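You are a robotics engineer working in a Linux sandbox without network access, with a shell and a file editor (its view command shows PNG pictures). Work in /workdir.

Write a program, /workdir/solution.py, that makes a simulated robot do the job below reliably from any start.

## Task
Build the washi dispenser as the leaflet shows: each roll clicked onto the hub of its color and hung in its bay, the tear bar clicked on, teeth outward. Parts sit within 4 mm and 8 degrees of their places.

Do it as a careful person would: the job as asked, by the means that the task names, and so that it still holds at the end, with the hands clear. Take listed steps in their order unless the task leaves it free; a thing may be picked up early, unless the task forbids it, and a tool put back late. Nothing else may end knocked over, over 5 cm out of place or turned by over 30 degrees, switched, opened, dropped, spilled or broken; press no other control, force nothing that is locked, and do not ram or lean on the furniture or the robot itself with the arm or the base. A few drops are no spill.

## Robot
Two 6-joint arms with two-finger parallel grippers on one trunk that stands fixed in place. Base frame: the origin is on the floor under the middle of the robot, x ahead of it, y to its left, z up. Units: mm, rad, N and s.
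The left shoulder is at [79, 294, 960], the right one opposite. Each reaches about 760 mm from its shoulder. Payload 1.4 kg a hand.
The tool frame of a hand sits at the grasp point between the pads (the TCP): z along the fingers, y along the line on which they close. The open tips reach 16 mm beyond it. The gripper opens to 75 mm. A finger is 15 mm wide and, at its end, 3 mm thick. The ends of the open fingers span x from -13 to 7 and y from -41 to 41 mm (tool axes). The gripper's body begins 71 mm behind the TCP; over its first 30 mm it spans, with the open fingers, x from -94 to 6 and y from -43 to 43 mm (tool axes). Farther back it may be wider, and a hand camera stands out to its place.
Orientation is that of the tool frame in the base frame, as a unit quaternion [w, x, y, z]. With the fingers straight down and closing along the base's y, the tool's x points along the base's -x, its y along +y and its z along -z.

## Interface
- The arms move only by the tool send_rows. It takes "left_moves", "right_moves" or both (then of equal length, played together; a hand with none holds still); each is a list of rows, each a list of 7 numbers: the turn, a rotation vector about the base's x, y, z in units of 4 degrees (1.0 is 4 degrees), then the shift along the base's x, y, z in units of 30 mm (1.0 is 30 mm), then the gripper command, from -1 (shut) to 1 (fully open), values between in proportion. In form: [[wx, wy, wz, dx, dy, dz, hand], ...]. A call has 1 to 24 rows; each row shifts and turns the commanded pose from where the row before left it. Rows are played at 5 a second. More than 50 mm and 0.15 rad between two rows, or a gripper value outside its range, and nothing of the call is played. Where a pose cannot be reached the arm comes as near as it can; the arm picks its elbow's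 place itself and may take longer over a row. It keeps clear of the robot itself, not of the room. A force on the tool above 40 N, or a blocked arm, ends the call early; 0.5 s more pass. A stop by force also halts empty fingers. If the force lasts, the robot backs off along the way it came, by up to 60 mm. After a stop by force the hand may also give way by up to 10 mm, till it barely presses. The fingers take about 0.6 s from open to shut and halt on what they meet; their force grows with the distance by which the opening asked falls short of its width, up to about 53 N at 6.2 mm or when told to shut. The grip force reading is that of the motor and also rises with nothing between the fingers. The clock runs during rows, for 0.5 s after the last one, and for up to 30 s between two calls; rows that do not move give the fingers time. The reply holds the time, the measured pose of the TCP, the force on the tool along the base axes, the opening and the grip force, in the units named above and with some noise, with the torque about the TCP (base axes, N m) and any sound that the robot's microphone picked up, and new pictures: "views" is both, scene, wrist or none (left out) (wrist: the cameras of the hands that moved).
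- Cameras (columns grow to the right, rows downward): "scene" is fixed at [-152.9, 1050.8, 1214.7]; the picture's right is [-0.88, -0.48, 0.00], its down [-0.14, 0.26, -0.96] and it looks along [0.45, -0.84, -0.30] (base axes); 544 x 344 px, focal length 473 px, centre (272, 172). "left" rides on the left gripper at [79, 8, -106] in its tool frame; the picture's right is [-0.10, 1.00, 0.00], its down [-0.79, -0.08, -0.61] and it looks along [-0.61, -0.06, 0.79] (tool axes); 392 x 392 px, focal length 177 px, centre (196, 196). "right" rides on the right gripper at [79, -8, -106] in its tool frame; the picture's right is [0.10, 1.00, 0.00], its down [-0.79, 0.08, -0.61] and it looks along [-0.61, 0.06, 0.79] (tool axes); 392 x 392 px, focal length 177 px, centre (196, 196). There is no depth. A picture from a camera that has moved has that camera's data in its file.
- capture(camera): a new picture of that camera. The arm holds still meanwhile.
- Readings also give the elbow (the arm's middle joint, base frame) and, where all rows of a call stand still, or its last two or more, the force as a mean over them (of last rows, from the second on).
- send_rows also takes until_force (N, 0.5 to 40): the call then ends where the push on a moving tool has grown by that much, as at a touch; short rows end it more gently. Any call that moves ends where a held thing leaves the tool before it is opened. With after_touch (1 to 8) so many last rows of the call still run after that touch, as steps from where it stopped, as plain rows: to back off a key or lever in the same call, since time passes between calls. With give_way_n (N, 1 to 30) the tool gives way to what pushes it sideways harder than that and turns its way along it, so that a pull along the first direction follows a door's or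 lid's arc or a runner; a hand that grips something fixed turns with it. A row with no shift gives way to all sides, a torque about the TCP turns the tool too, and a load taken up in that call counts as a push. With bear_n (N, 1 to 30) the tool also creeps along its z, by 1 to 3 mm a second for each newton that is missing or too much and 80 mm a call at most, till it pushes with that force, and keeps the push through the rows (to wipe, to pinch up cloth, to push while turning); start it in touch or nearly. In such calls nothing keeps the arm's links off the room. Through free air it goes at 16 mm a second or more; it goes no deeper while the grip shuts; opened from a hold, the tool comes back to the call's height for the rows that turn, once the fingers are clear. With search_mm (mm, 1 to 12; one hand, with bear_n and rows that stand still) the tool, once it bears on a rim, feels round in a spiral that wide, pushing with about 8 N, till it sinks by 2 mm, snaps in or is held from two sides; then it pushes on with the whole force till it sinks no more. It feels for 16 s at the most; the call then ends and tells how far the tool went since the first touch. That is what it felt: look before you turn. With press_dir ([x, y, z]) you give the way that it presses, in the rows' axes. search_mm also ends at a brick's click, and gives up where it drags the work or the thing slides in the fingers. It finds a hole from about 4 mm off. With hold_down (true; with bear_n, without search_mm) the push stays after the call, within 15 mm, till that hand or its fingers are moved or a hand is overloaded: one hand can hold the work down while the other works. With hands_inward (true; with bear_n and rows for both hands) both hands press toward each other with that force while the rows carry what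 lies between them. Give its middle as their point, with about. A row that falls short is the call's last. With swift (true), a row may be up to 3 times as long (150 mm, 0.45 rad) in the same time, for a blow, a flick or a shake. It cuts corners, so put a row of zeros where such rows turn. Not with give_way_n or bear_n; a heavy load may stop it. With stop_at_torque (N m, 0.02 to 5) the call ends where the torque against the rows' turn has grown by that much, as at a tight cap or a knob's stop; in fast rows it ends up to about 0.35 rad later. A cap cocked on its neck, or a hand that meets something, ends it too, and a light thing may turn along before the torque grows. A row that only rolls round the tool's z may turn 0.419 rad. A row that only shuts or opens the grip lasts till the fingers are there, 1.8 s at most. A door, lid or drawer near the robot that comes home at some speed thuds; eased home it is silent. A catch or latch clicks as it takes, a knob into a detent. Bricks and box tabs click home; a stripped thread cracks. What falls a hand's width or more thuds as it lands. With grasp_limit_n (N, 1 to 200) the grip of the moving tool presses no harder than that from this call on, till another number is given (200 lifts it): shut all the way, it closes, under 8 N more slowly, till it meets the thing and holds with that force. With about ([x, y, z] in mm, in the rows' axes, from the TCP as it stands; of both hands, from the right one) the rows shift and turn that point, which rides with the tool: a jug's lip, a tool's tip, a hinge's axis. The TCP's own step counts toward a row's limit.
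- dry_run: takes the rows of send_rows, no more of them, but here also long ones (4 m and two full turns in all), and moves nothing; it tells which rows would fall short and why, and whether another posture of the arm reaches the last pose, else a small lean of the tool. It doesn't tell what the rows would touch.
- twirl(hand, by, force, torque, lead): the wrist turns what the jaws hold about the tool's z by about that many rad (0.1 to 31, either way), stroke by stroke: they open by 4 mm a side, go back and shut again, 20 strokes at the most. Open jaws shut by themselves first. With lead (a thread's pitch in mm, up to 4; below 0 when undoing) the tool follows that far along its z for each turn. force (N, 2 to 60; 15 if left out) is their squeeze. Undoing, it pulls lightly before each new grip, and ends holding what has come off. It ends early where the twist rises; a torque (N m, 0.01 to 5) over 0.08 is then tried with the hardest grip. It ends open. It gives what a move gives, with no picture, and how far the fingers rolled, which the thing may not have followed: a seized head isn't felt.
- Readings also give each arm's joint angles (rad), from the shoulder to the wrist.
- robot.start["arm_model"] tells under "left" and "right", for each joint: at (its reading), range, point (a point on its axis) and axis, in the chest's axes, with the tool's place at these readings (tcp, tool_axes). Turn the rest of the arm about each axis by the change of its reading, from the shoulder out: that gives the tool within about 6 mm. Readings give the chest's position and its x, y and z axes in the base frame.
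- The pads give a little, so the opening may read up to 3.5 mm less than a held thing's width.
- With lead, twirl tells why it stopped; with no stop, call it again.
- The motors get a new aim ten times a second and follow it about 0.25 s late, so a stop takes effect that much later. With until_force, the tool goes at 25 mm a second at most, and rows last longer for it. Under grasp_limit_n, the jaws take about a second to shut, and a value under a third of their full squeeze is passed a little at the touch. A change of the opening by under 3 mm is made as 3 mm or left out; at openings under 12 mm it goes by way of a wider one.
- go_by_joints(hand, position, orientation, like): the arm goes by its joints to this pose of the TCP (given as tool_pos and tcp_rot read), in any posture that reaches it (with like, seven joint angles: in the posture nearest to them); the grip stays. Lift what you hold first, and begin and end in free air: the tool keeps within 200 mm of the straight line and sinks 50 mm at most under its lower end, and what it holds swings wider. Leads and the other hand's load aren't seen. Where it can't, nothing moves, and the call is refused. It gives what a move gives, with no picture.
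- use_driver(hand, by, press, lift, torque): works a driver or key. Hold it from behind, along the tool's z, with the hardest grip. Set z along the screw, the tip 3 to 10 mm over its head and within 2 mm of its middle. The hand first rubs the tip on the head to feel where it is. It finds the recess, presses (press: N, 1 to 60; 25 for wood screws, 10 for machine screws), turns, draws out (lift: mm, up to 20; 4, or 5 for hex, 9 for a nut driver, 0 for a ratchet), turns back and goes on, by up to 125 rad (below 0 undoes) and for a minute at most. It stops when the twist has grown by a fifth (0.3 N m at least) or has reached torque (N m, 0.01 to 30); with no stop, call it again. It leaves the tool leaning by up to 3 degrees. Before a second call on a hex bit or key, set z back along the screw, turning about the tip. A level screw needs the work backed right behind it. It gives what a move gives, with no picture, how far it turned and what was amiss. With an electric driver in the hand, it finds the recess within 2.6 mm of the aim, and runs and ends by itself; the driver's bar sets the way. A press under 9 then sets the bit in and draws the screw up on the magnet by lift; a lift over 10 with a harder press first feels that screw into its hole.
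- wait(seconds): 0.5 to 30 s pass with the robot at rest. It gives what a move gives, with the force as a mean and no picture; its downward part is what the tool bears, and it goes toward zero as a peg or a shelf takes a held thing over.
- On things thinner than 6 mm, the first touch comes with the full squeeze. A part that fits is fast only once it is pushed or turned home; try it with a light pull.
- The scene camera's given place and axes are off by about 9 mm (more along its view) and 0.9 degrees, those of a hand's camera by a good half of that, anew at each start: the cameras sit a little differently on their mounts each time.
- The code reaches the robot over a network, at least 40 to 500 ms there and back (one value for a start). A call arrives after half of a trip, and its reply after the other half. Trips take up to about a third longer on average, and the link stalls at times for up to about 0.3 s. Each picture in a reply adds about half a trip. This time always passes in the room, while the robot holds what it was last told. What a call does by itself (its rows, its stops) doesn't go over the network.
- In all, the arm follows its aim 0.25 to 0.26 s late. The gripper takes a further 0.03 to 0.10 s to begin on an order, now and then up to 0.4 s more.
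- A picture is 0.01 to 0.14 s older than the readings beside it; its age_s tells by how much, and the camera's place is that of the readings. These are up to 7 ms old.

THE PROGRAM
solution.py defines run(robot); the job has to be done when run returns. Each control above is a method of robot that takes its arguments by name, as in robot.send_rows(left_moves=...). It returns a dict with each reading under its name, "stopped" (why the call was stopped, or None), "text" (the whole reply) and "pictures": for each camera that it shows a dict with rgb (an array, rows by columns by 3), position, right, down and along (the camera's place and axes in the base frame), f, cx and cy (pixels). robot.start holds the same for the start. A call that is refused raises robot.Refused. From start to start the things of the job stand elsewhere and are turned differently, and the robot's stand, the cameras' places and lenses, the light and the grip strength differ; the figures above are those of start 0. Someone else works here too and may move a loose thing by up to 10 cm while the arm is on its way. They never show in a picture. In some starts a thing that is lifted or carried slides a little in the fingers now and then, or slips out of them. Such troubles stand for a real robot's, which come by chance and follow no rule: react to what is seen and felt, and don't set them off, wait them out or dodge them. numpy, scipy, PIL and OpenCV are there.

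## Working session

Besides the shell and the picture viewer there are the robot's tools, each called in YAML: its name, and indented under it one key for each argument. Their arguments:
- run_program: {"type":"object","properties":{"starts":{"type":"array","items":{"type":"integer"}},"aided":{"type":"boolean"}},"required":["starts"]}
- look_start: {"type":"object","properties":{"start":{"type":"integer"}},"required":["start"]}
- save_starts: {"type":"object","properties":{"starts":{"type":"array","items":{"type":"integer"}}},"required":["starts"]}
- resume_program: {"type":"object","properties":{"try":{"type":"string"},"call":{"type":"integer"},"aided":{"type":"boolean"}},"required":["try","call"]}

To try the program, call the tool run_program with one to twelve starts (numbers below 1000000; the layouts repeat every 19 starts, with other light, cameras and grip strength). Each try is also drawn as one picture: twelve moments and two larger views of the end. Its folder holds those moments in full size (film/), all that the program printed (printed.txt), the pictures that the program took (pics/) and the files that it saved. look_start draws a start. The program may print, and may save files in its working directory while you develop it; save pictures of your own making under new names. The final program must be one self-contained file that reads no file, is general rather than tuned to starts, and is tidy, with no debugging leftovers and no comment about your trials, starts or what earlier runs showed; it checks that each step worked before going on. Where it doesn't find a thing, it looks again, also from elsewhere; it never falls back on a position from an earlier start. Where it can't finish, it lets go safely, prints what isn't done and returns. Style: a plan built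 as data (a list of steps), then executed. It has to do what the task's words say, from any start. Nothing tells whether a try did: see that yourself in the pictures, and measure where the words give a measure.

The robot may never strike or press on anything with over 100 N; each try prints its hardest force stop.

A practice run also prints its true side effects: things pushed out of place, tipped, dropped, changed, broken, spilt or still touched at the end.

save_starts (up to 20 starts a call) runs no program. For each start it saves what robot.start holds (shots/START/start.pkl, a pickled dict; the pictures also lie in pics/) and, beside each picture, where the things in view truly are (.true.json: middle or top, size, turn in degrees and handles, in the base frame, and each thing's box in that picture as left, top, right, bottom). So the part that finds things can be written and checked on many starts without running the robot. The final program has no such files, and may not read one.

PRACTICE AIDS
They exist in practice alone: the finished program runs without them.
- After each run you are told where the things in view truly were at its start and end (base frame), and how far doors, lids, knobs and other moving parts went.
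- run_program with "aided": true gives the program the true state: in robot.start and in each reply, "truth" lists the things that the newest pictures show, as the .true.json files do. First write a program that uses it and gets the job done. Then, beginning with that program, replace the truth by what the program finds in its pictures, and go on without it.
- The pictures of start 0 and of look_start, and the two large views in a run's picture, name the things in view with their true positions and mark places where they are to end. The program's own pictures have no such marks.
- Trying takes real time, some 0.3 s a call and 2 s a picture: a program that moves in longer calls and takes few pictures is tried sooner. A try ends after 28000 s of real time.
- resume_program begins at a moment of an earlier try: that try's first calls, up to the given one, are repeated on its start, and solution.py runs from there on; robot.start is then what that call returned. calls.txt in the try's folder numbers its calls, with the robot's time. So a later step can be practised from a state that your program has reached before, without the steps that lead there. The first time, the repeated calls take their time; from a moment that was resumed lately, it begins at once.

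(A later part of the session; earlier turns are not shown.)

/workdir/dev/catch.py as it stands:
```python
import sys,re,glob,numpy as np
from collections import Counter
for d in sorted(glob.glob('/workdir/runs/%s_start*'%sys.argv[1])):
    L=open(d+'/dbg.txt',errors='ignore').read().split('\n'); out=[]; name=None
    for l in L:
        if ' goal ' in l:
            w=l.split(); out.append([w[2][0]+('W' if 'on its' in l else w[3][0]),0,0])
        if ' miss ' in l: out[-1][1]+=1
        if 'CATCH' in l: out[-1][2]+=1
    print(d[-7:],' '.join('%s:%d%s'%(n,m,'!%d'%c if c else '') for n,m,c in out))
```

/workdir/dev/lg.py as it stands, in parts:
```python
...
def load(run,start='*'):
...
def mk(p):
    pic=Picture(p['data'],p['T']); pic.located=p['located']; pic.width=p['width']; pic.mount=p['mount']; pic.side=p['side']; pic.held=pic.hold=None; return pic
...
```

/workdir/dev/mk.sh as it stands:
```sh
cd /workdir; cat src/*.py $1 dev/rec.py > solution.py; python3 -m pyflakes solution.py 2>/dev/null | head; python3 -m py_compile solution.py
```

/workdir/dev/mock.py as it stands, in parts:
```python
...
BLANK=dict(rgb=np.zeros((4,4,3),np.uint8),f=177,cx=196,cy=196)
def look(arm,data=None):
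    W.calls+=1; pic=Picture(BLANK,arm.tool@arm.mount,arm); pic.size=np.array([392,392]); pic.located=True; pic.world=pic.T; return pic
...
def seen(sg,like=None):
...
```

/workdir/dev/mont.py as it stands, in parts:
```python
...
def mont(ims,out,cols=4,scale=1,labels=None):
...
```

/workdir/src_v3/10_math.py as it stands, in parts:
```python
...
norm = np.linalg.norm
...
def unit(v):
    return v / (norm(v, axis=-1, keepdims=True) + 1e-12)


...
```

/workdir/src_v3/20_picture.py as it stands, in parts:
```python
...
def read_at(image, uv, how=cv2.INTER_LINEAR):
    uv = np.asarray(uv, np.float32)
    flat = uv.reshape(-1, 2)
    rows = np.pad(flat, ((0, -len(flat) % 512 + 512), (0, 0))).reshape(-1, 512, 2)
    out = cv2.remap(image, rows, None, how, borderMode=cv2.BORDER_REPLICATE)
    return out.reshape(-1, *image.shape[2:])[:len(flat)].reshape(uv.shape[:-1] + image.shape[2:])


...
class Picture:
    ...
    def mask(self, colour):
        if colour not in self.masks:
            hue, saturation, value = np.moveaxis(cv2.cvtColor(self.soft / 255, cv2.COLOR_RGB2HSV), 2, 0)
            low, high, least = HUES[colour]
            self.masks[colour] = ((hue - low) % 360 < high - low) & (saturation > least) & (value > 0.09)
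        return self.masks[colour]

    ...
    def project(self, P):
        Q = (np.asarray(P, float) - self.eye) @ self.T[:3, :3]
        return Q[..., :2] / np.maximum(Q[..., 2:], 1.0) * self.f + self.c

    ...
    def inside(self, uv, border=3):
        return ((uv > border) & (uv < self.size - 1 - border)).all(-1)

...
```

```bash
cd /workdir && sed -i 's/^def look(arm,data=None):/def look(arm):/' dev/mock.py && sh dev/mk.sh dev/none.py && timeout 570 python3 dev/mock.py "range(100,124)" "jitter=1,moves=2,slides=2,drops=1" | cut -c1-330
```

```text
5 100 FAIL 385 23s st0 ['c87 slide pink hub', 'c265 move purple roll', 'c343 drop purple hub 155'] {'the left hand was stopped on its way: the held thing left the tool': 1, 'the purple hub cannot be got into a better hold': 6}
6 101 OK 506 23s st0 ['c154 slide yellow hub', 'c240 slide yellow hub', 'c285 move purple roll', 'c464 drop tear bar '] {'the right hand was stopped on its way: the held thing left the tool': 1}
7 102 OK 516 23s st0 ['c66 drop pink roll 90', 'c79 move yellow roll', 'c197 slide yellow roll', 'c379 slide purple hub'] {'the left hand was stopped on its way: the held thing left the tool': 1} ['c70 hand-pink roll -2']
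8 103 OK 506 21s st0 ['c111 move green hub', 'c204 slide yellow roll', 'c367 drop purple hub 0', 'c437 slide purple hub'] {'the left hand was stopped on its way: the held thing left the tool': 1}
9 104 OK 500 22s st0 ['c49 move green hub', 'c66 slide pink roll', 'c453 slide tear bar']
10 105 OK 551 22s st1 ['c74 move green hub', 'c88 slide pink roll', 'c119 move purple hub', 'c452 drop purple hub 90'] {'the left hand was stopped on its way: the held thing left the tool': 1}
11 106 OK 518 22s st0 ['c66 slide pink roll', 'c232 move green roll', 'c250 move purple roll', 'c458 drop tear bar '] {'the right hand was stopped on its way: the held thing left the tool': 1}
12 107 OK 471 23s st0 ['c70 move green hub', 'c89 slide pink hub', 'c341 move purple roll', 'c379 drop purple hub 165', 'c417 slide purple hub'] {'the left hand was stopped on its way: the held thing left the tool': 1}
13 108 OK 498 23s st0 ['c201 slide yellow hub']
14 109 OK 535 26s st0 ['c40 drop pink hub 18', 'c170 move purple hub', 'c186 slide yellow roll', 'c445 slide purple hub', 'c453 move tear bar'] {'the left hand was stopped on its way: the held thing left the tool': 1}
15 110 OK 492 20s st0 ['c218 slide yellow hub', 'c238 move stand']
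16 111 OK 511 26s st0 ['c57 move green roll', 'c316 slide green hub', 'c319 slide green hub', 'c321 move stand'] {'the stand is not where it was': 1}
17 112 OK 461 21s st0 ['c253 slide green roll']
18 113 OK 506 25s st0 ['c66 slide pink roll', 'c160 slide yellow roll', 'c287 move green roll', 'c362 move purple hub', 'c465 drop tear bar '] {'the right hand was stopped on its way: the held thing left the tool': 1}
0 114 OK 508 22s st1 ['c60 slide pink hub', 'c92 slide pink roll', 'c249 drop green hub 75'] {'the left hand was stopped on its way: the held thing left the tool': 1} ['c252 hand-green hub -2']
1 115 OK 578 22s st1 ['c171 move yellow hub', 'c186 drop yellow hub 0', 'c205 slide yellow hub', 'c350 slide green roll'] {'the left hand was stopped on its way: the held thing left the tool': 1}
2 116 OK 571 21s st1 ['c66 slide pink hub', 'c152 move tear bar', 'c324 drop green roll 0', 'c338 move green roll', 'c384 slide green hub'] {'the right hand was stopped on its way: the held thing left the tool': 1, 'the green roll is not where it was': 1}
3 117 OK 532 22s st0 ['c109 move stand', 'c234 slide yellow hub'] {'the stand is not where it was': 1}
4 118 OK 538 22s st0 ['c67 drop pink roll 0', 'c185 slide yellow roll', 'c309 move purple hub', 'c352 move purple roll', 'c426 slide purple roll'] {'the left hand was stopped on its way: the held thing left the tool': 1, 'the yellow roll has slid too far in the fingers': 1, 'the purple roll has slid too far in the fingers': 1}
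5 119 OK 536 23s st2 ['c156 drop yellow hub 18', 'c186 move stand', 'c196 move green hub', 'c387 slide purple hub', 'c439 slide purple hub'] {'the left hand was stopped on its way: the held thing left the tool': 1}
6 120 OK 609 27s st0 ['c111 slide pink hub', 'c138 move stand', 'c204 drop yellow hub 75', 'c302 move purple roll'] {'the pink roll on its hub does not hang in its bay': 1, 'the left hand was stopped on its way: the held thing left the tool': 1} ['c140 pink hub let go 24 high']
7 121 OK 498 24s st0 ['c49 move green hub', 'c88 drop pink roll 90', 'c112 slide pink roll', 'c191 slide yellow hub'] {'the left hand was stopped on its way: the held thing left the tool': 1} ['c92 hand-pink roll -2']
8 122 OK 594 25s st0 ['c88 drop pink roll 0', 'c113 move stand', 'c387 slide green hub', 'c405 slide green hub'] {'the left hand was stopped on its way: the held thing left the tool': 1, 'the fingers did not close on the pink roll on its hub': 1, 'the stand is not where it was': 1} ['c144 load-stand -4', 'c140 hand-pink hub -5',
9 123 OK 527 22s st0 ['c160 drop yellow roll 0', 'c273 slide green hub', 'c327 move purple hub', 'c419 slide purple roll'] {'the left hand was stopped on its way: the held thing left the tool': 1}
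```

run_program:
  starts: [41,42,45,50,51,52,53,54,55,56]

```text
start 41: the program ran to its end; ended at 1221 s after 692 calls; force stops 0; side effects: none; picture: runs/020_start41/film.png
truly, at the start (base frame, mm): dispenser stand middle [441.0, -48.0, 774.0], turned -90.0 degrees; pink hub middle [355.0, 159.0, 762.0], turned -83.0 degrees; yellow hub middle [325.0, -80.0, 762.0], turned -123.0 degrees; green hub middle [409.0, 62.0, 762.0], turned 5.0 degrees; purple hub middle [397.0, 237.0, 763.0], turned 31.0 degrees; pink washi roll middle [420.0, -372.0, 755.0], turned 111.0 degrees; yellow washi roll middle [307.0, -201.0, 755.0], turned -47.0 degrees; green washi roll middle [318.0, -268.0, 755.0], turned 0.0 degrees; purple washi roll middle [492.0, -223.0, 755.0], turned -11.0 degrees; tear bar middle [558.0, -58.0, 752.0], turned 84.0 degrees; blue work mat middle [411.0, -48.0, 744.0], turned -90.0 degrees; hub holder middle [453.0, 157.0, 752.0], turned -90.0 degrees; washi dispenser leaflet middle [712.0, -180.0, 873.0], turned -93.0 degrees
truly, at the end (base frame, mm): dispenser stand middle [442.0, -48.0, 774.0], turned -90.0 degrees; pink hub middle [452.0, -1.0, 788.0], turned 180.0 degrees; purple hub middle [451.0, -95.0, 788.0], turned 0.0 degrees; pink washi roll middle [452.0, -1.0, 788.0], turned 0.0 degrees; yellow washi roll middle [451.0, -32.0, 788.0], turned -1.0 degrees; purple washi roll middle [451.0, -95.0, 788.0], turned 179.0 degrees; tear bar middle [398.0, -47.0, 785.0], turned -90.0 degrees; hub holder middle [454.0, 157.0, 752.0], turned -90.0 degrees; mounting board middle [400.0, -780.0, 901.0], turned -90.0 degrees; blue work mat middle [411.0, -47.0, 744.0], turned -90.0 degrees
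Trouble: the pink hub is not where it was
The dispenser is built.

start 42: the program ran to its end; ended at 1113 s after 667 calls; force stops 0; side effects: none; picture: runs/020_start42/film.png
truly, at the start (base frame, mm): dispenser stand middle [448.0, -65.0, 774.0], turned 90.0 degrees; pink hub middle [473.0, 267.0, 762.0], turned -158.0 degrees; yellow hub middle [291.0, -84.0, 762.0], turned -94.0 degrees; green hub middle [374.0, 46.0, 762.0], turned 28.0 degrees; purple hub middle [306.0, 109.0, 762.0], turned -117.0 degrees; pink washi roll middle [424.0, -379.0, 755.0], turned -34.0 degrees; yellow washi roll middle [351.0, -128.0, 755.0], turned -171.0 degrees; green washi roll middle [281.0, -374.0, 755.0], turned 168.0 degrees; purple washi roll middle [362.0, -226.0, 755.0], turned 0.0 degrees; tear bar middle [549.0, -174.0, 752.0], turned 96.0 degrees; blue work mat middle [407.0, -54.0, 744.0], turned -89.0 degrees; hub holder middle [444.0, 152.0, 752.0], turned -89.0 degrees
truly, at the end (base frame, mm): dispenser stand middle [449.0, -64.0, 774.0], turned 90.0 degrees; pink hub middle [439.0, -111.0, 788.0], turned -1.0 degrees; green hub middle [439.0, -49.0, 788.0], turned -179.0 degrees; purple hub middle [438.0, -18.0, 788.0], turned -180.0 degrees; pink washi roll middle [439.0, -111.0, 788.0], turned 179.0 degrees; yellow washi roll middle [439.0, -79.0, 788.0], turned 180.0 degrees; green washi roll middle [439.0, -49.0, 788.0], turned -179.0 degrees; purple washi roll middle [438.0, -17.0, 788.0], turned 0.0 degrees; tear bar middle [492.0, -64.0, 785.0], turned 90.0 degrees; mounting board middle [400.0, -730.0, 901.0], turned -90.0 degrees; hub holder middle [444.0, 152.0, 752.0], turned -89.0 degrees; glue tin middle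 [600.0, -730.0, 909.0], turned 180.0 degrees; blue work mat middle [407.0, -54.0, 744.0], turned -89.0 degrees; cats drawer middle [424.0, -813.0, 770.0], slid to 0.0 (shut 0.0, open 302.0)
truly, parts that move: cats drawer slides from 0 (shut) to 302 (open) mm: 0 at the start, 0 to 0 on the way, 0 at the end
The dispenser is built.

start 45: the program ran to its end; ended at 1084 s after 652 calls; force stops 0; side effects: none; picture: runs/020_start45/film.png
truly, at the start (base frame, mm): dispenser stand middle [450.0, 5.0, 774.0], turned -90.0 degrees; pink hub middle [365.0, -42.0, 762.0], turned -74.0 degrees; yellow hub middle [367.0, 230.0, 762.0], turned -36.0 degrees; green hub middle [506.0, 112.0, 762.0], turned -160.0 degrees; purple hub middle [445.0, 325.0, 762.0], turned -163.0 degrees; pink washi roll middle [389.0, -289.0, 755.0], turned 126.0 degrees; yellow washi roll middle [337.0, -121.0, 755.0], turned 57.0 degrees; green washi roll middle [318.0, -252.0, 755.0], turned -107.0 degrees; purple washi roll middle [321.0, 83.0, 755.0], turned 95.0 degrees; tear bar middle [542.0, -3.0, 752.0], turned 80.0 degrees; hub holder middle [460.0, 210.0, 752.0], turned -90.0 degrees; mounting board middle [400.0, -680.0, 901.0], turned -90.0 degrees; blue work mat middle [420.0, 5.0, 744.0], turned -90.0 degrees; glue tin middle [600.0, -680.0, 909.0], turned 180.0 degrees; cats drawer middle [424.0, -763.0, 770.0], slid to 0.0 (shut 0.0, open 302.0)
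truly, at the end (base frame, mm): dispenser stand middle [450.0, 5.0, 774.0], turned -90.0 degrees; pink hub middle [460.0, 51.0, 788.0], turned 180.0 degrees; yellow hub middle [460.0, 20.0, 788.0], turned 0.0 degrees; green hub middle [460.0, -10.0, 788.0], turned -1.0 degrees; purple hub middle [459.0, -42.0, 788.0], turned 0.0 degrees; pink washi roll middle [460.0, 51.0, 788.0], turned 180.0 degrees; yellow washi roll middle [460.0, 20.0, 788.0], turned -180.0 degrees; green washi roll middle [460.0, -10.0, 788.0], turned -1.0 degrees; purple washi roll middle [459.0, -42.0, 788.0], turned 0.0 degrees; tear bar middle [406.0, 5.0, 785.0], turned -90.0 degrees; mounting board middle [400.0, -680.0, 901.0], turned -90.0 degrees; hub holder middle [461.0, 210.0, 752.0], turned -90.0 degrees; glue tin middle [600.0, -680.0, 909.0], turned 180.0 degrees; cats drawer middle [424.0, -763.0, 770.0], slid to 0.0 (shut 0.0, open 302.0)
truly, parts that move: cats drawer slides from 0 (shut) to 302 (open) mm: 0 at the start, 0 to 0 on the way, 0 at the end
Trouble: the yellow roll is not where it was
The dispenser is built.

start 50: the program ran to its end; ended at 1254 s after 661 calls; force stops 0; side effects: none; picture: runs/020_start50/film.png
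truly, at the start (base frame, mm): dispenser stand middle [429.0, -91.0, 774.0], turned 88.0 degrees; pink hub middle [450.0, 40.0, 762.0], turned 5.0 degrees; yellow hub middle [322.0, 63.0, 762.0], turned 6.0 degrees; green hub middle [353.0, 198.0, 762.0], turned -97.0 degrees; purple hub middle [278.0, -123.0, 762.0], turned 60.0 degrees; pink washi roll middle [318.0, -347.0, 755.0], turned -92.0 degrees; yellow washi roll middle [293.0, -272.0, 755.0], turned 126.0 degrees; green washi roll middle [296.0, -190.0, 755.0], turned -160.0 degrees; purple washi roll middle [386.0, -393.0, 755.0], turned 140.0 degrees; tear bar middle [536.0, -190.0, 752.0], turned -110.0 degrees; blue work mat middle [410.0, -69.0, 744.0], turned -89.0 degrees; hub holder middle [448.0, 136.0, 752.0], turned -89.0 degrees
truly, at the end (base frame, mm): dispenser stand middle [430.0, -90.0, 774.0], turned 88.0 degrees; pink hub middle [418.0, -135.0, 788.0], turned -2.0 degrees; yellow hub middle [419.0, -106.0, 788.0], turned 178.0 degrees; green hub middle [420.0, -75.0, 788.0], turned -2.0 degrees; purple hub middle [421.0, -43.0, 788.0], turned -2.0 degrees; pink washi roll middle [418.0, -135.0, 788.0], turned -2.0 degrees; yellow washi roll middle [419.0, -106.0, 788.0], turned -2.0 degrees; green washi roll middle [420.0, -75.0, 788.0], turned 178.0 degrees; purple washi roll middle [421.0, -43.0, 788.0], turned -2.0 degrees; tear bar middle [473.0, -91.0, 785.0], turned 88.0 degrees; mounting board middle [400.0, -780.0, 901.0], turned -90.0 degrees; hub holder middle [449.0, 137.0, 752.0], turned -90.0 degrees; blue work mat middle [410.0, -69.0, 744.0], turned -89.0 degrees
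The dispenser is built.

start 51: the program ran to its end; ended at 1065 s after 727 calls; force stops 0; side effects: none; picture: runs/020_start51/film.png
truly, at the start (base frame, mm): dispenser stand middle [439.0, -82.0, 774.0], turned -90.0 degrees; pink hub middle [280.0, -88.0, 762.0], turned 89.0 degrees; yellow hub middle [313.0, 181.0, 762.0], turned -74.0 degrees; green hub middle [336.0, -20.0, 762.0], turned -14.0 degrees; purple hub middle [482.0, 211.0, 762.0], turned 121.0 degrees; pink washi roll middle [421.0, -341.0, 755.0], turned 40.0 degrees; yellow washi roll middle [484.0, -416.0, 755.0], turned -143.0 degrees; green washi roll middle [337.0, -165.0, 755.0], turned 17.0 degrees; purple washi roll middle [397.0, -265.0, 755.0], turned -31.0 degrees; tear bar middle [533.0, -287.0, 752.0], turned -84.0 degrees; hub holder middle [450.0, 123.0, 752.0], turned -90.0 degrees; blue work mat middle [409.0, -82.0, 744.0], turned -90.0 degrees
truly, at the end (base frame, mm): dispenser stand middle [440.0, -82.0, 774.0], turned -90.0 degrees; pink hub middle [450.0, -36.0, 788.0], turned 0.0 degrees; purple hub middle [449.0, -129.0, 788.0], turned 180.0 degrees; pink washi roll middle [450.0, -36.0, 788.0], turned 180.0 degrees; yellow washi roll middle [450.0, -67.0, 788.0], turned 0.0 degrees; green washi roll middle [449.0, -98.0, 788.0], turned 0.0 degrees; purple washi roll middle [449.0, -129.0, 788.0], turned 180.0 degrees; tear bar middle [396.0, -82.0, 785.0], turned -90.0 degrees; mounting board middle [400.0, -780.0, 901.0], turned -90.0 degrees; hub holder middle [450.0, 124.0, 752.0], turned -90.0 degrees; blue work mat middle [410.0, -82.0, 744.0], turned -90.0 degrees
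truly, parts that move: cats drawer slides from 0 (shut) to 302 (open) mm: 0 at the start, 0 to 0 on the way, 0 at the end
The dispenser is built.

start 52: the program ran to its end; ended at 1239 s after 816 calls; force stops 0; side effects: none; picture: runs/020_start52/film.png
truly, at the start (base frame, mm): dispenser stand middle [432.0, -151.0, 774.0], turned 173.0 degrees; pink hub middle [342.0, 18.0, 762.0], turned 54.0 degrees; yellow hub middle [475.0, 116.0, 762.0], turned 95.0 degrees; green hub middle [360.0, 101.0, 762.0], turned 20.0 degrees; purple hub middle [303.0, -52.0, 762.0], turned 97.0 degrees; pink washi roll middle [452.0, -433.0, 755.0], turned 143.0 degrees; yellow washi roll middle [300.0, -239.0, 755.0], turned 116.0 degrees; green washi roll middle [356.0, -351.0, 755.0], turned -105.0 degrees; purple washi roll middle [374.0, -468.0, 755.0], turned 133.0 degrees; tear bar middle [554.0, -332.0, 752.0], turned -89.0 degrees; hub holder middle [449.0, 23.0, 752.0], turned -91.0 degrees; blue work mat middle [406.0, -182.0, 744.0], turned -91.0 degrees
truly, at the end (base frame, mm): dispenser stand middle [432.0, -151.0, 774.0], turned 173.0 degrees; pink hub middle [476.0, -167.0, 788.0], turned -97.0 degrees; yellow hub middle [446.0, -163.0, 788.0], turned 83.0 degrees; green hub middle [415.0, -160.0, 788.0], turned -97.0 degrees; purple hub middle [384.0, -155.0, 788.0], turned -97.0 degrees; pink washi roll middle [476.0, -167.0, 788.0], turned -97.0 degrees; yellow washi roll middle [445.0, -163.0, 788.0], turned 83.0 degrees; green washi roll middle [415.0, -160.0, 788.0], turned -97.0 degrees; purple washi roll middle [384.0, -155.0, 788.0], turned -97.0 degrees; tear bar middle [437.0, -108.0, 785.0], turned 173.0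 degrees; blue work mat middle [406.0, -182.0, 744.0], turned -91.0 degrees; mounting board middle [400.0, -830.0, 901.0], turned -90.0 degrees
truly, parts that move: cats drawer slides from 0 (shut) to 302 (open) mm: 0 at the start, 0 to 0 on the way, 0 at the end
The dispenser is built.

start 53: the program ran to its end; ended at 1379 s after 803 calls; force stops 0; side effects: none; picture: runs/020_start53/film.png
truly, at the start (base frame, mm): dispenser stand middle [503.0, -121.0, 774.0], turned -88.0 degrees; pink hub middle [392.0, 37.0, 762.0], turned -25.0 degrees; yellow hub middle [499.0, 181.0, 763.0], turned -120.0 degrees; green hub middle [378.0, -69.0, 762.0], turned -65.0 degrees; purple hub middle [394.0, 122.0, 762.0], turned -169.0 degrees; pink washi roll middle [337.0, -134.0, 755.0], turned 11.0 degrees; yellow washi roll middle [537.0, -425.0, 755.0], turned -41.0 degrees; green washi roll middle [356.0, -284.0, 755.0], turned -41.0 degrees; purple washi roll middle [510.0, -275.0, 755.0], turned 120.0 degrees; tear bar middle [584.0, -305.0, 752.0], turned -84.0 degrees; blue work mat middle [460.0, -100.0, 744.0], turned -90.0 degrees; hub holder middle [500.0, 105.0, 752.0], turned -90.0 degrees
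truly, at the end (base frame, mm): dispenser stand middle [503.0, -121.0, 774.0], turned -88.0 degrees; pink hub middle [512.0, -74.0, 788.0], turned 1.0 degrees; yellow hub middle [513.0, -106.0, 788.0], turned 2.0 degrees; green hub middle [514.0, -137.0, 788.0], turned 2.0 degrees; purple hub middle [515.0, -168.0, 788.0], turned 2.0 degrees; pink washi roll middle [512.0, -74.0, 788.0], turned 1.0 degrees; yellow washi roll middle [513.0, -106.0, 788.0], turned 2.0 degrees; green washi roll middle [514.0, -137.0, 788.0], turned -178.0 degrees; purple washi roll middle [515.0, -168.0, 788.0], turned 2.0 degrees; tear bar middle [460.0, -123.0, 785.0], turned -88.0 degrees; mounting board middle [450.0, -780.0, 901.0], turned -90.0 degrees; blue work mat middle [460.0, -100.0, 744.0], turned -90.0 degrees; hub holder middle [501.0, 106.0, 752.0], turned -90.0 degrees
truly, parts that move: cats drawer slides from 0 (shut) to 302 (open) mm: 0 at the start, 0 to 0 on the way, 0 at the end
Trouble: the green roll is not where it was
The dispenser is built.

start 54: the program ran to its end; ended at 1130 s after 713 calls; force stops 0; side effects: none; picture: runs/020_start54/film.png
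truly, at the start (base frame, mm): dispenser stand middle [461.0, -106.0, 774.0], turned 1.0 degrees; pink hub middle [363.0, 155.0, 762.0], turned 14.0 degrees; yellow hub middle [503.0, 275.0, 762.0], turned -83.0 degrees; green hub middle [434.0, 26.0, 762.0], turned 12.0 degrees; purple hub middle [328.0, -105.0, 762.0], turned -157.0 degrees; pink washi roll middle [321.0, -175.0, 755.0], turned -3.0 degrees; yellow washi roll middle [315.0, -5.0, 755.0], turned -49.0 degrees; green washi roll middle [384.0, -266.0, 755.0], turned 160.0 degrees; purple washi roll middle [325.0, -379.0, 755.0], turned 155.0 degrees; tear bar middle [543.0, -259.0, 752.0], turned -108.0 degrees; blue work mat middle [420.0, -45.0, 744.0], turned -90.0 degrees; hub holder middle [460.0, 160.0, 752.0], turned -90.0 degrees
truly, at the end (base frame, mm): dispenser stand middle [461.0, -106.0, 774.0], turned 1.0 degrees; pink hub middle [415.0, -97.0, 788.0], turned 91.0 degrees; yellow hub middle [446.0, -96.0, 788.0], turned -89.0 degrees; green hub middle [476.0, -96.0, 788.0], turned 89.0 degrees; purple hub middle [507.0, -96.0, 788.0], turned -89.0 degrees; pink washi roll middle [415.0, -97.0, 788.0], turned -89.0 degrees; yellow washi roll middle [446.0, -96.0, 788.0], turned -89.0 degrees; green washi roll middle [477.0, -96.0, 788.0], turned -91.0 degrees; purple washi roll middle [507.0, -96.0, 788.0], turned -89.0 degrees; tear bar middle [462.0, -150.0, 785.0], turned 1.0 degrees; mounting board middle [400.0, -730.0, 901.0], turned -90.0 degrees; hub holder middle [460.0, 160.0, 752.0], turned -90.0 degrees; cats drawer middle [424.0, -813.0, 770.0], slid to 0.0 (shut 0.0, open 302.0); blue work mat middle [420.0, -45.0, 744.0], turned -90.0 degrees
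truly, parts that move: cats drawer slides from 0 (shut) to 302 (open) mm: 0 at the start, 0 to 0 on the way, 0 at the end
The dispenser is built.

start 55: the program ran to its end; ended at 1097 s after 702 calls; force stops 0; side effects: none; picture: runs/020_start55/film.png
truly, at the start (base frame, mm): dispenser stand middle [347.0, -25.0, 774.0], turned 121.0 degrees; pink hub middle [511.0, -35.0, 762.0], turned 120.0 degrees; yellow hub middle [380.0, 263.0, 763.0], turned -130.0 degrees; green hub middle [460.0, 330.0, 762.0], turned 178.0 degrees; purple hub middle [318.0, 132.0, 762.0], turned -33.0 degrees; pink washi roll middle [382.0, -256.0, 755.0], turned -172.0 degrees; yellow washi roll middle [489.0, 73.0, 755.0], turned 41.0 degrees; green washi roll middle [292.0, -275.0, 755.0], turned 55.0 degrees; purple washi roll middle [461.0, -185.0, 755.0], turned -103.0 degrees; tear bar middle [543.0, -200.0, 752.0], turned -84.0 degrees; hub holder middle [460.0, 210.0, 752.0], turned -90.0 degrees; mounting board middle [400.0, -680.0, 901.0], turned -90.0 degrees; blue work mat middle [420.0, 5.0, 744.0], turned -90.0 degrees; cats drawer middle [424.0, -763.0, 770.0], slid to 0.0 (shut 0.0, open 302.0); washi dispenser leaflet middle [699.0, -33.0, 873.0], turned -91.0 degrees
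truly, at the end (base frame, mm): dispenser stand middle [347.0, -25.0, 774.0], turned 121.0 degrees; yellow hub middle [346.0, -43.0, 788.0], turned 31.0 degrees; green hub middle [330.0, -17.0, 788.0], turned 31.0 degrees; purple hub middle [314.0, 9.0, 788.0], turned -149.0 degrees; pink washi roll middle [363.0, -70.0, 788.0], turned 31.0 degrees; yellow washi roll middle [346.0, -43.0, 788.0], turned -149.0 degrees; green washi roll middle [330.0, -16.0, 788.0], turned 31.0 degrees; purple washi roll middle [314.0, 9.0, 788.0], turned -149.0 degrees; tear bar middle [384.0, -2.0, 785.0], turned 121.0 degrees; mounting board middle [400.0, -680.0, 901.0], turned -90.0 degrees; hub holder middle [461.0, 210.0, 752.0], turned -90.0 degrees; cats drawer middle [424.0, -763.0, 770.0], slid to 0.0 (shut 0.0, open 302.0)
truly, parts that move: cats drawer slides from 0 (shut) to 302 (open) mm: 0 at the start, 0 to 0 on the way, 0 at the end
The dispenser is built.

start 56: the program ran to its end; ended at 1032 s after 625 calls; force stops 0; side effects: none; picture: runs/020_start56/film.png
truly, at the start (base frame, mm): dispenser stand middle [461.0, 59.0, 774.0], turned 12.0 degrees; pink hub middle [490.0, 172.0, 766.0], turned -91.0 degrees; yellow hub middle [341.0, 194.0, 762.0], turned 29.0 degrees; green hub middle [505.0, 318.0, 762.0], turned -124.0 degrees; purple hub middle [412.0, 290.0, 763.0], turned -77.0 degrees; pink washi roll middle [463.0, -184.0, 755.0], turned 16.0 degrees; yellow washi roll middle [278.0, 64.0, 755.0], turned 174.0 degrees; green washi roll middle [402.0, -322.0, 755.0], turned -175.0 degrees; purple washi roll middle [419.0, -65.0, 755.0], turned -147.0 degrees; tear bar middle [556.0, -162.0, 752.0], turned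 84.0 degrees; hub holder middle [451.0, 213.0, 752.0], turned -91.0 degrees; mounting board middle [400.0, -680.0, 901.0], turned -90.0 degrees; blue work mat middle [408.0, 8.0, 744.0], turned -91.0 degrees; glue tin middle [600.0, -680.0, 909.0], turned 180.0 degrees; cats drawer middle [424.0, -763.0, 770.0], slid to 0.0 (shut 0.0, open 302.0)
truly, at the end (base frame, mm): dispenser stand middle [388.0, 26.0, 774.0], turned 12.0 degrees; pink hub middle [341.0, 25.0, 788.0], turned -78.0 degrees; yellow hub middle [371.0, 32.0, 788.0], turned -77.0 degrees; green hub middle [401.0, 39.0, 788.0], turned -78.0 degrees; purple hub middle [432.0, 46.0, 788.0], turned 102.0 degrees; pink washi roll middle [341.0, 25.0, 788.0], turned 102.0 degrees; yellow washi roll middle [371.0, 32.0, 788.0], turned -77.0 degrees; green washi roll middle [402.0, 39.0, 788.0], turned 102.0 degrees; purple washi roll middle [433.0, 46.0, 788.0], turned -78.0 degrees; tear bar middle [398.0, -17.0, 785.0], turned 12.0 degrees; mounting board middle [400.0, -680.0, 901.0], turned -90.0 degrees; hub holder middle [451.0, 213.0, 752.0], turned -91.0 degrees; glue tin middle [600.0, -680.0, 909.0], turned 180.0 degrees; cats drawer middle [424.0, -763.0, 770.0], slid to 0.0 (shut 0.0, open 302.0)
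truly, parts that move: cats drawer slides from 0 (shut) to 302 (open) mm: 0 at the start, 0 to 0 on the way, 0 at the end
Trouble: the stand is not where it was
The dispenser is built.
```

```bash
cd /workdir; python3 dev/catch.py 020; grep -c BUG runs/020_*/dbg.txt | tr '\n' ' '; grep -h "EXTRA" runs/020_*/dbg.txt | sed 's/^c[0-9]* //' | cut -c1-120 | sort | uniq -c | sort -rn | head; cat dev/slides.py; python3 dev/slides.py 020 | head -30
```

```text
start41 ph:1 pr:3 pW:1 yh:2 yr:1 yW:2 gh:2 gr:4 gW:2 ph:2 pr:1 pW:1 tb:4
start42 ph:1 pr:6!1 pW:1 yh:1 yr:1 yW:1 gh:5 gr:4 gW:3 ph:2 pr:1 pW:3 tb:4
start45 ph:1 pr:1 pW:1 yh:2 yr:2 yW:4!1 gh:1 gr:2 gW:1 ph:2 pr:1 pW:1 tb:6
start50 ph:3 pr:0 pr:1 pW:5!1 yh:2 yr:1 yW:1 gh:2 gr:1 gW:1 ph:5 pr:1 pW:2 tb:3
start51 ph:4 pr:6 pW:1 yh:2 yr:1 yW:1 gh:3 gr:1 gW:2 ph:6 pr:2 pW:1 tb:8!1
start52 ph:6 pr:1 pW:1 yh:4 yr:2 yW:1 gh:5 gr:1 gW:4 ph:2 pr:6 pW:6 tb:6
start53 ph:2 pr:5!1 pW:3 yh:2 yr:7!1 yW:1 gh:3 gr:3 gW:3 ph:4 pr:2 pW:4 tb:1
start54 ph:6 pr:2 pW:1 yh:2 yr:2 yW:2 gh:1 gr:1 gW:3!1 ph:6 pr:1 pW:1 tb:6
start55 ph:5 pr:3 pW:3 yh:3 yr:1 yW:2 gh:8!1 gr:2 gW:1 ph:4 pr:1 pW:1 tb:3
start56 pr:1 pW:1 yh:6 yr:2 yW:2 gh:1 gr:2 gW:1 ph:4 pr:3 pW:3 tb:3
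runs/020_start41/dbg.txt:0 runs/020_start42/dbg.txt:0 runs/020_start45/dbg.txt:0 runs/020_start50/dbg.txt:0 runs/020_start51/dbg.txt:0 runs/020_start52/dbg.txt:0 runs/020_start53/dbg.txt:0 runs/020_start54/dbg.txt:0 runs/020_start55/dbg.txt:0 runs/020_start56/dbg.txt:0      50 EXTRA {'heard': 'snap'}
import sys,re,glob,numpy as np
for d in sorted(glob.glob('/workdir/runs/%s_start*'%sys.argv[1])):
    for l in open(d+'/dbg.txt',errors='ignore'):
        if ' feel ' in l:
            a=re.findall(r'\[(.*?)\]',l); v=np.array(list(map(float,a[1].split())))
            if np.linalg.norm(v[:3])>2.5 or abs(v[4])>4: print(d[-11:],l.split('[')[0][:28],np.round(list(map(float,a[0].split())),1),np.round(v[[0,2,4]],1),l.split(']')[-1].strip())
020_start50 c96 feel pink roll  [-0.4  0.1 18.3] [0.4 4.6 0.6] 0.9 41.5
```

View /workdir/runs/020_start52/film.png

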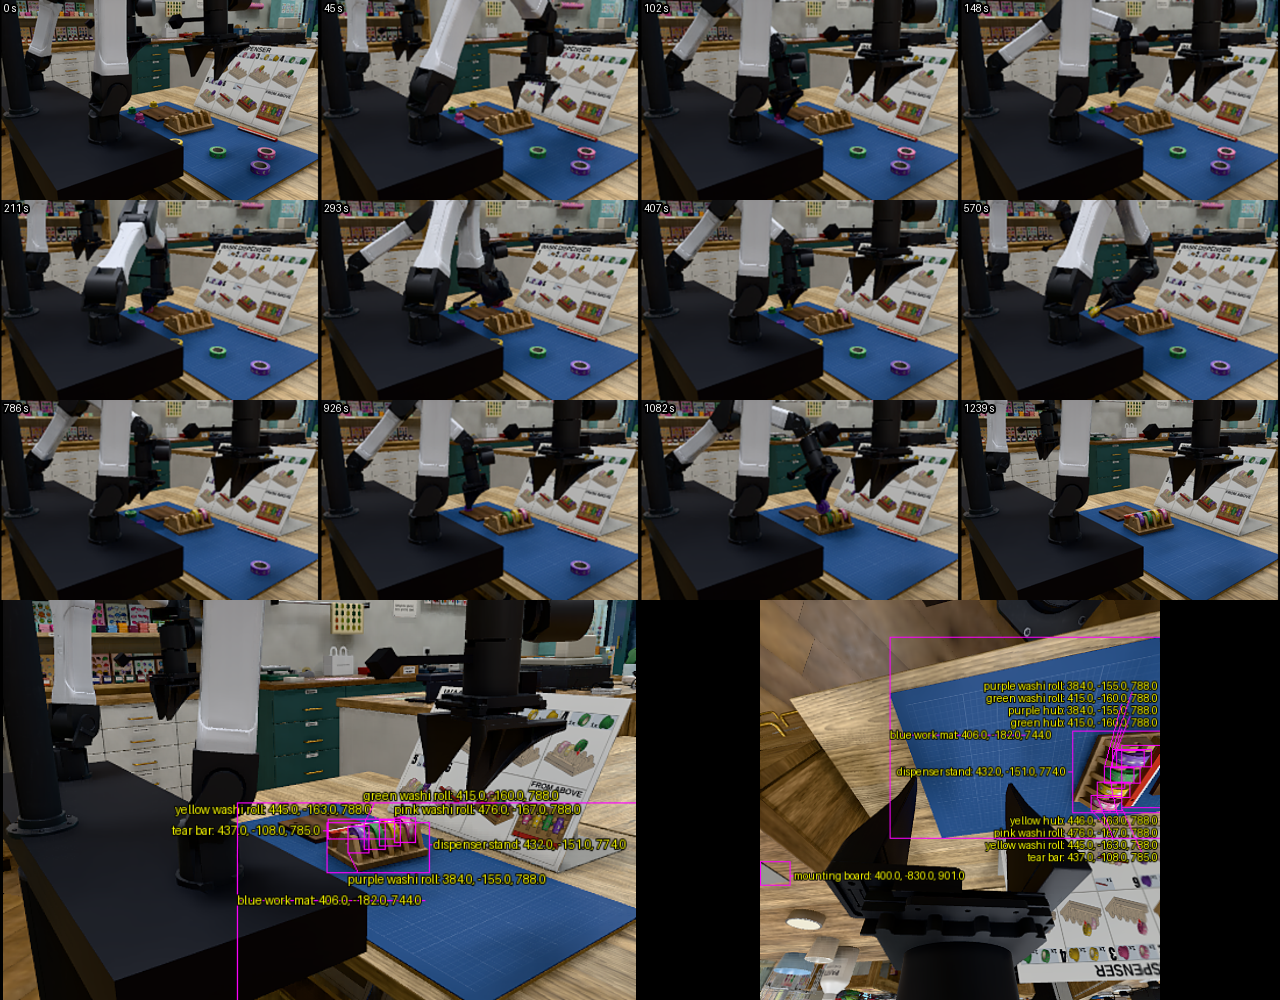

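```bash
cd /workdir && cat dev/mont.py; python3 - <<'EOF'
import glob,json
for s in range(19):
    for f in glob.glob(f'/workdir/shots/{s}/pics/*.true.json'):
        j=json.load(open(f))
        for t in j['things']:
            if 'leaflet' in t['name']: print(s,f.split('/')[-1],t)
print(j.keys())
EOF
ls runs | sed 's/.*start//' | awk '{print $1%19}' | sort -n | uniq -c | tr '\n' ' '; ls tmp | head -50
```

```text
import sys,cv2,numpy as np,glob
def mont(ims,out,cols=4,scale=1,labels=None):
    L=[]
    for i,im in enumerate(ims):
        im=cv2.resize(im,None,fx=scale,fy=scale,interpolation=cv2.INTER_CUBIC) if scale!=1 else im.copy()
        if labels: cv2.putText(im,str(labels[i]),(4,16),0,0.5,(0,255,255),1)
        L.append(im)
    h=max(i.shape[0] for i in L); w=max(i.shape[1] for i in L)
    L=[np.pad(i,((0,h-i.shape[0]),(0,w-i.shape[1]),(0,0))) for i in L]
    while len(L)%cols: L.append(np.zeros_like(L[0]))
    cv2.imwrite(out,np.vstack([np.hstack(L[i:i+cols]) for i in range(0,len(L),cols)]))
if __name__=='__main__':
    out,cols,scale=sys.argv[1],int(sys.argv[2]),float(sys.argv[3]); fs=sys.argv[4:]
    mont([cv2.imread(f) for f in fs],out,cols,scale,[f.split('/')[-1] for f in fs])
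3 000_scene.true.json {'name': 'washi dispenser leaflet', 'centre': [712.0, -180.0, 873.0], 'size': [420.0, 193.0, 265.0], 'yaw': -93.0, 'tilt': 0, 'foot_top_z': [740.0, 1005.0], 'box': [57, 71, 240, 233]}
3 000_right.true.json {'name': 'washi dispenser leaflet', 'centre': [712.0, -180.0, 873.0], 'size': [420.0, 193.0, 265.0], 'yaw': -93.0, 'tilt': 0, 'foot_top_z': [740.0, 1005.0], 'box': [125, 210, 238, 319]}
3 000_left.true.json {'name': 'washi dispenser leaflet', 'centre': [712.0, -180.0, 873.0], 'size': [420.0, 193.0, 265.0], 'yaw': -93.0, 'tilt': 0, 'foot_top_z': [740.0, 1005.0], 'box': [31, 235, 198, 359]}
4 000_scene.true.json {'name': 'washi dispenser leaflet', 'centre': [716.0, -142.0, 873.0], 'size': [420.0, 193.0, 265.0], 'yaw': -90.0, 'tilt': 0, 'foot_top_z': [740.0, 1005.0], 'box': [323, 104, 473, 212]}
4 000_right.true.json {'name': 'washi dispenser leaflet', 'centre': [716.0, -142.0, 873.0], 'size': [420.0, 193.0, 265.0], 'yaw': -90.0, 'tilt': 0, 'foot_top_z': [740.0, 1005.0], 'box': [90, 224, 293, 386]}
4 000_left.true.json {'name': 'washi dispenser leaflet', 'centre': [716.0, -142.0, 873.0], 'size': [420.0, 193.0, 265.0], 'yaw': -90.0, 'tilt': 0, 'foot_top_z': [740.0, 1005.0], 'box': [62, 235, 217, 377]}
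5 000_scene.true.json {'name': 'washi dispenser leaflet', 'centre': [732.0, 85.0, 873.0], 'size': [420.0, 193.0, 265.0], 'yaw': -86.0, 'tilt': 0, 'foot_top_z': [740.0, 1005.0], 'box': [0, 31, 187, 265]}
5 000_right.true.json {'name': 'washi dispenser leaflet', 'centre': [732.0, 85.0, 873.0], 'size': [420.0, 193.0, 265.0], 'yaw': -86.0, 'tilt': 0, 'foot_top_z': [740.0, 1005.0], 'box': [199, 235, 370, 364]}
5 000_left.true.json {'name': 'washi dispenser leaflet', 'centre': [732.0, 85.0, 873.0], 'size': [420.0, 193.0, 265.0], 'yaw': -86.0, 'tilt': 0, 'foot_top_z': [740.0, 1005.0], 'box': [146, 231, 320, 374]}
9 000_scene.true.json {'name': 'washi dispenser leaflet', 'centre': [728.0, -19.0, 873.0], 'size': [420.0, 193.0, 265.0], 'yaw': -84.0, 'tilt': 0, 'foot_top_z': [740.0, 1005.0], 'box': [29, 44, 217, 230]}
9 000_right.true.json {'name': 'washi dispenser leaflet', 'centre': [728.0, -19.0, 873.0], 'size': [420.0, 193.0, 265.0], 'yaw': -84.0, 'tilt': 0, 'foot_top_z': [740.0, 1005.0], 'box': [141, 233, 310, 364]}
9 000_left.true.json {'name': 'washi dispenser leaflet', 'centre': [728.0, -19.0, 873.0], 'size': [420.0, 193.0, 265.0], 'yaw': -84.0, 'tilt': 0, 'foot_top_z': [740.0, 1005.0], 'box': [96, 214, 236, 335]}
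dict_keys(['time_s', 'things'])
      3 0       9 1       6 2       5 3       3 4       8 5       5 6       4 7       7 8       3 9       5 10       4 11       2 12       3 13       2 14       2 15       2 16       2 17       4 18 a.png
b.png
col.pkl
dbg.txt
e.py
e1.py
e2.py
e3.py
e4.py
e5.py
e6.py
e7.py
ed1.py
ed2.py
ed3.py
ed4.py
ed5.py
f0.py
f1.py
f2.py
f3.py
feelset.pkl
loc.pkl
log.pkl
m0.png
m1.png
m2.png
m3.png
mock
mock1.txt
o2.txt
stand.pkl
t.py
t1.py
t2.py
t3.py
t4.py
t5.py
t6.py
t7.py
t8.py
t9.py
```

```bash
cd /workdir && cat > dev/leaf.py <<'EOF'
exec(open('/workdir/dev/lg.py').read())
import os
runs={}
for d in sorted(glob.glob('/workdir/runs/0[12][0-9]_start*')):
    r,s=int(d.split('/')[-1][:3]),int(d.split('start')[1])
    if os.path.exists(d+'/log.pkl'): runs[s%19]=(r,s)
ims=[];labels=[]
for L in sorted(runs):
    r,s=runs[L]; log,P=load(r,s)
    ys=np.arange(400,-400,-1.); ts=np.arange(200,-1,-1.)
    up=unit(np.array([95,0,265.])); W=np.array([200,0,-8.])+ts[:,None,None]*up+ys[None,:,None]*Y
    best=(0,None)
    for p in P:
        if p['width']<60: continue
        pic=mk(p); uv=pic.project(W[::8,::8]); ok=pic.inside(uv)&((W[::8,::8]-pic.eye)@pic.T[:3,2]>30)&((uv[...,1]<135)|(uv[...,1]<330)&(np.abs(uv[...,0]-196)>110))
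        c=read_at(pic.soft,uv); white=(c.min(2)>0.75*c.max(2))&(c.max(2)>110)&ok
        sc=white.sum()/norm(pic.eye-[230,0,80])**0.7
        if sc>best[0]: best=sc,pic
    pic=best[1]; im=read_at(pic.rgb,pic.project(W),cv2.INTER_CUBIC)*pic.inside(pic.project(W))[...,None]
    ims.append(im[...,::-1].astype(np.uint8)); labels.append(f'{L} ({s})')
mont(ims,'/workdir/tmp/a.png',2,0.9,labels)
EOF
python3 dev/leaf.py; ls runs/020_start52/film
```

```text
00_0s.png
01_45s.png
02_102s.png
03_148s.png
04_211s.png
05_293s.png
06_407s.png
07_570s.png
08_786s.png
09_926s.png
10_1082s.png
11_1239s.png
```

View /workdir/tmp/a.png

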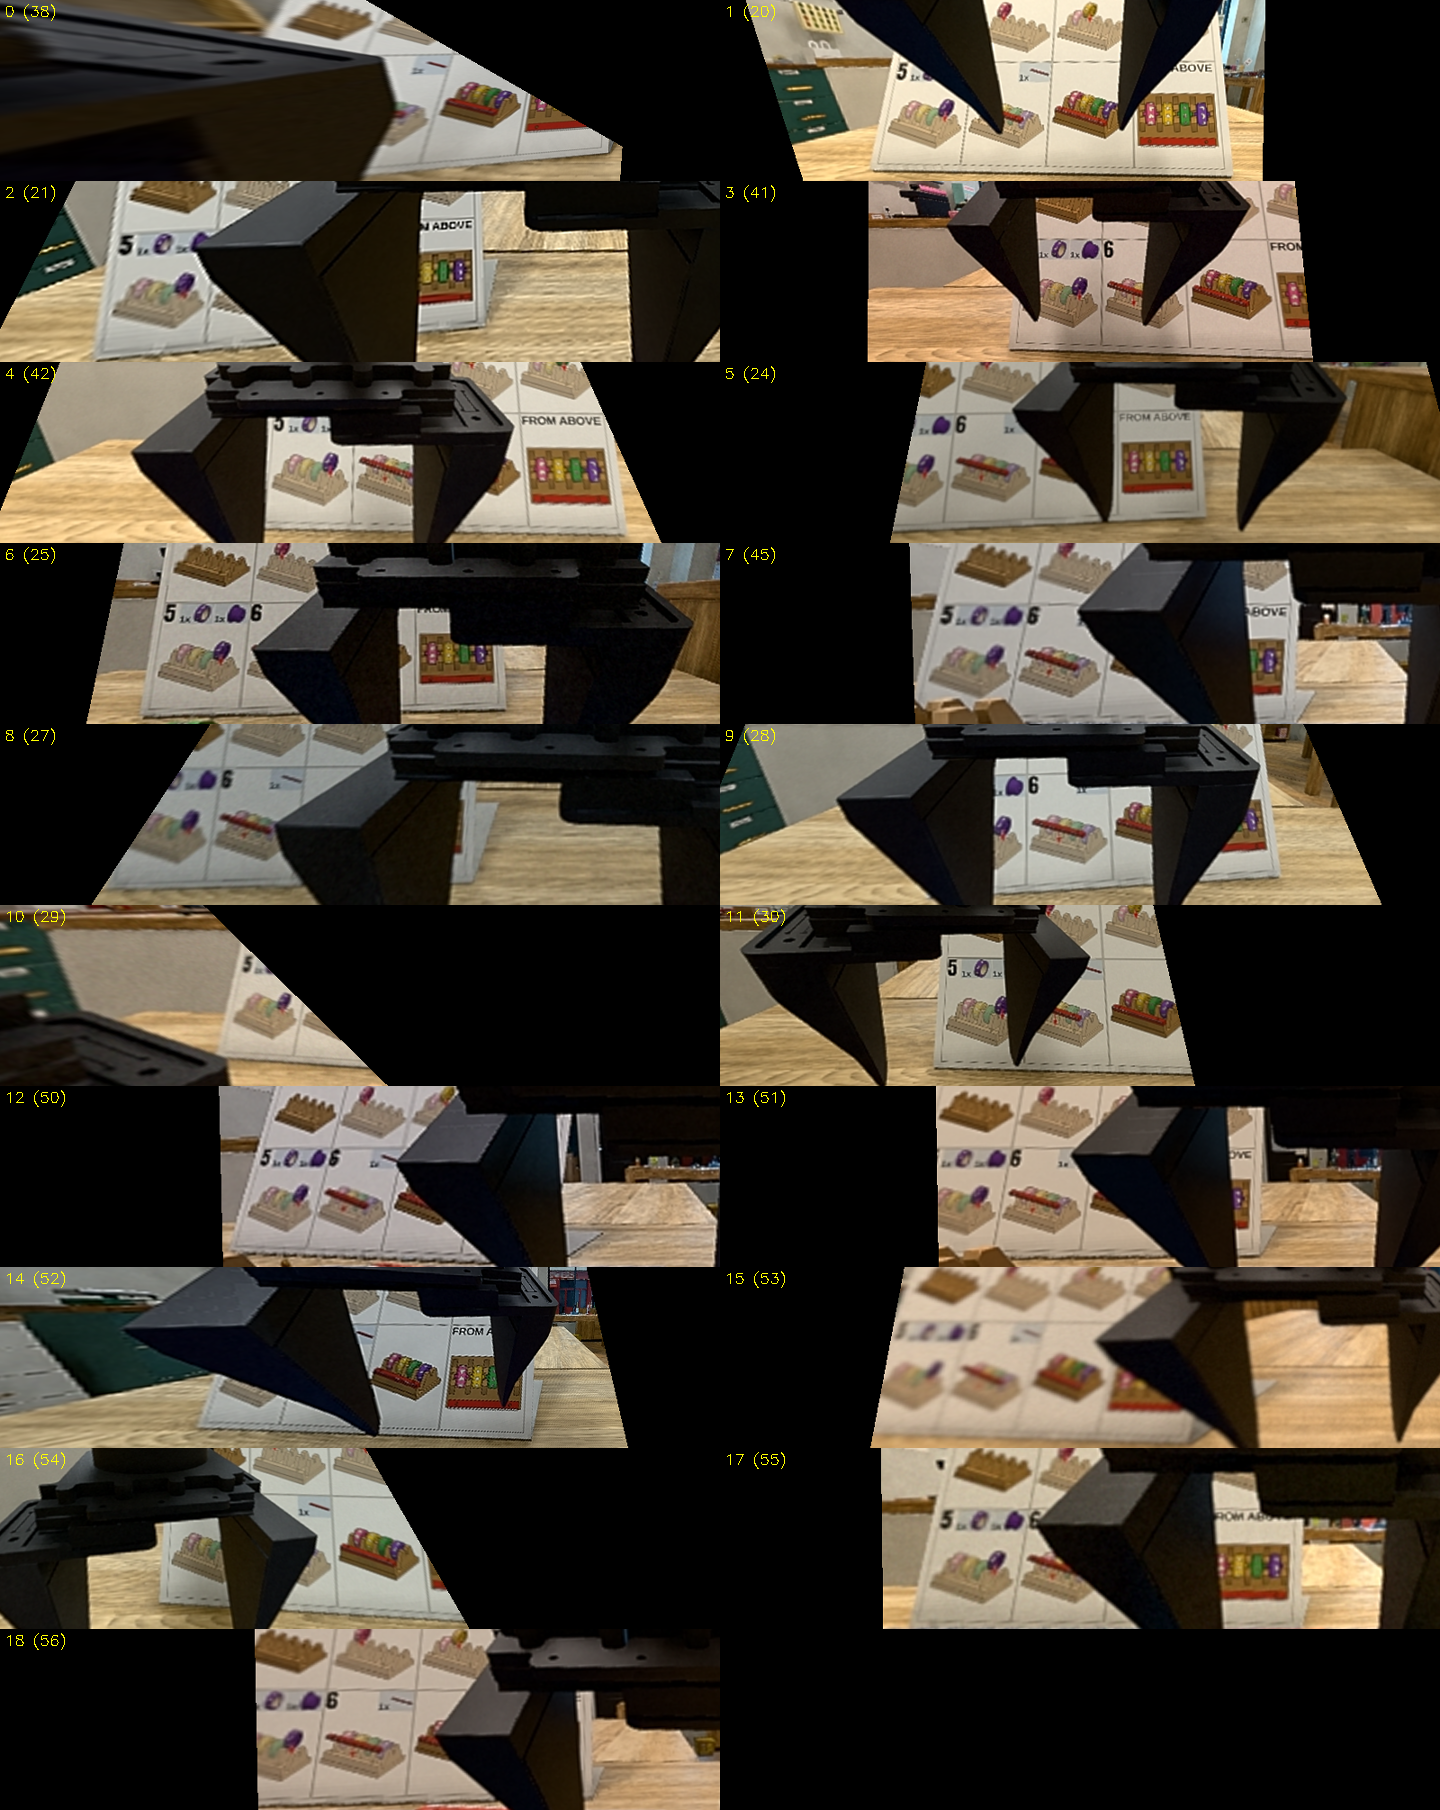

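```bash
cd /workdir && cat > dev/leaf2.py <<'EOF'
exec(open('/workdir/dev/lg.py').read())
import os
ims=[];labels=[];cands=[]
for d in sorted(glob.glob('/workdir/runs/0[12][0-9]_start*')):
    r,s=int(d.split('/')[-1][:3]),int(d.split('start')[1])
    if r<18: continue
    log,P=load(r,s)
    ys=np.arange(400,-400,-4.); ts=np.arange(130,10,-4.)
    up=unit(np.array([95,0,265.])); W=np.array([200,0,-8.])+ts[:,None,None]*up+ys[None,:,None]*Y
    for p in P:
        pic=mk(p); uv=pic.project(W); ok=pic.inside(uv)&((W-pic.eye)@pic.T[:3,2]>30)
        if ok.sum()<100: continue
        red=(read_at(pic.mask('red').astype(np.float32),uv)>.5)&ok&(ts[:,None]<70)&(ts[:,None]>20)
        if red.sum()<40 or red.sum()>130: continue
        c=W[red].mean(0); 
        if np.ptp(W[red][:,1])>230: continue
        u=pic.project(c); k=norm(pic.project(c+Y)-u)
        cands.append((k,r,s,pic,c))
cands.sort(key=lambda c:-c[0]); seen=set()
for k,r,s,pic,c in cands:
    if (s) in seen: continue
    seen.add(s)
    W=c+np.arange(85,-25,-.35)[:,None,None]*up+np.arange(130,-90,-.35)[None,:,None]*Y
    ims.append((read_at(pic.rgb,pic.project(W),cv2.INTER_CUBIC)*pic.inside(pic.project(W))[...,None])[...,::-1].astype(np.uint8)); labels.append(f'{s} {k:.2f}')
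    if len(ims)==6: break
mont(ims,'/workdir/tmp/a.png',2,1,labels)
EOF
python3 dev/leaf2.py
```

```text
(no output)
```

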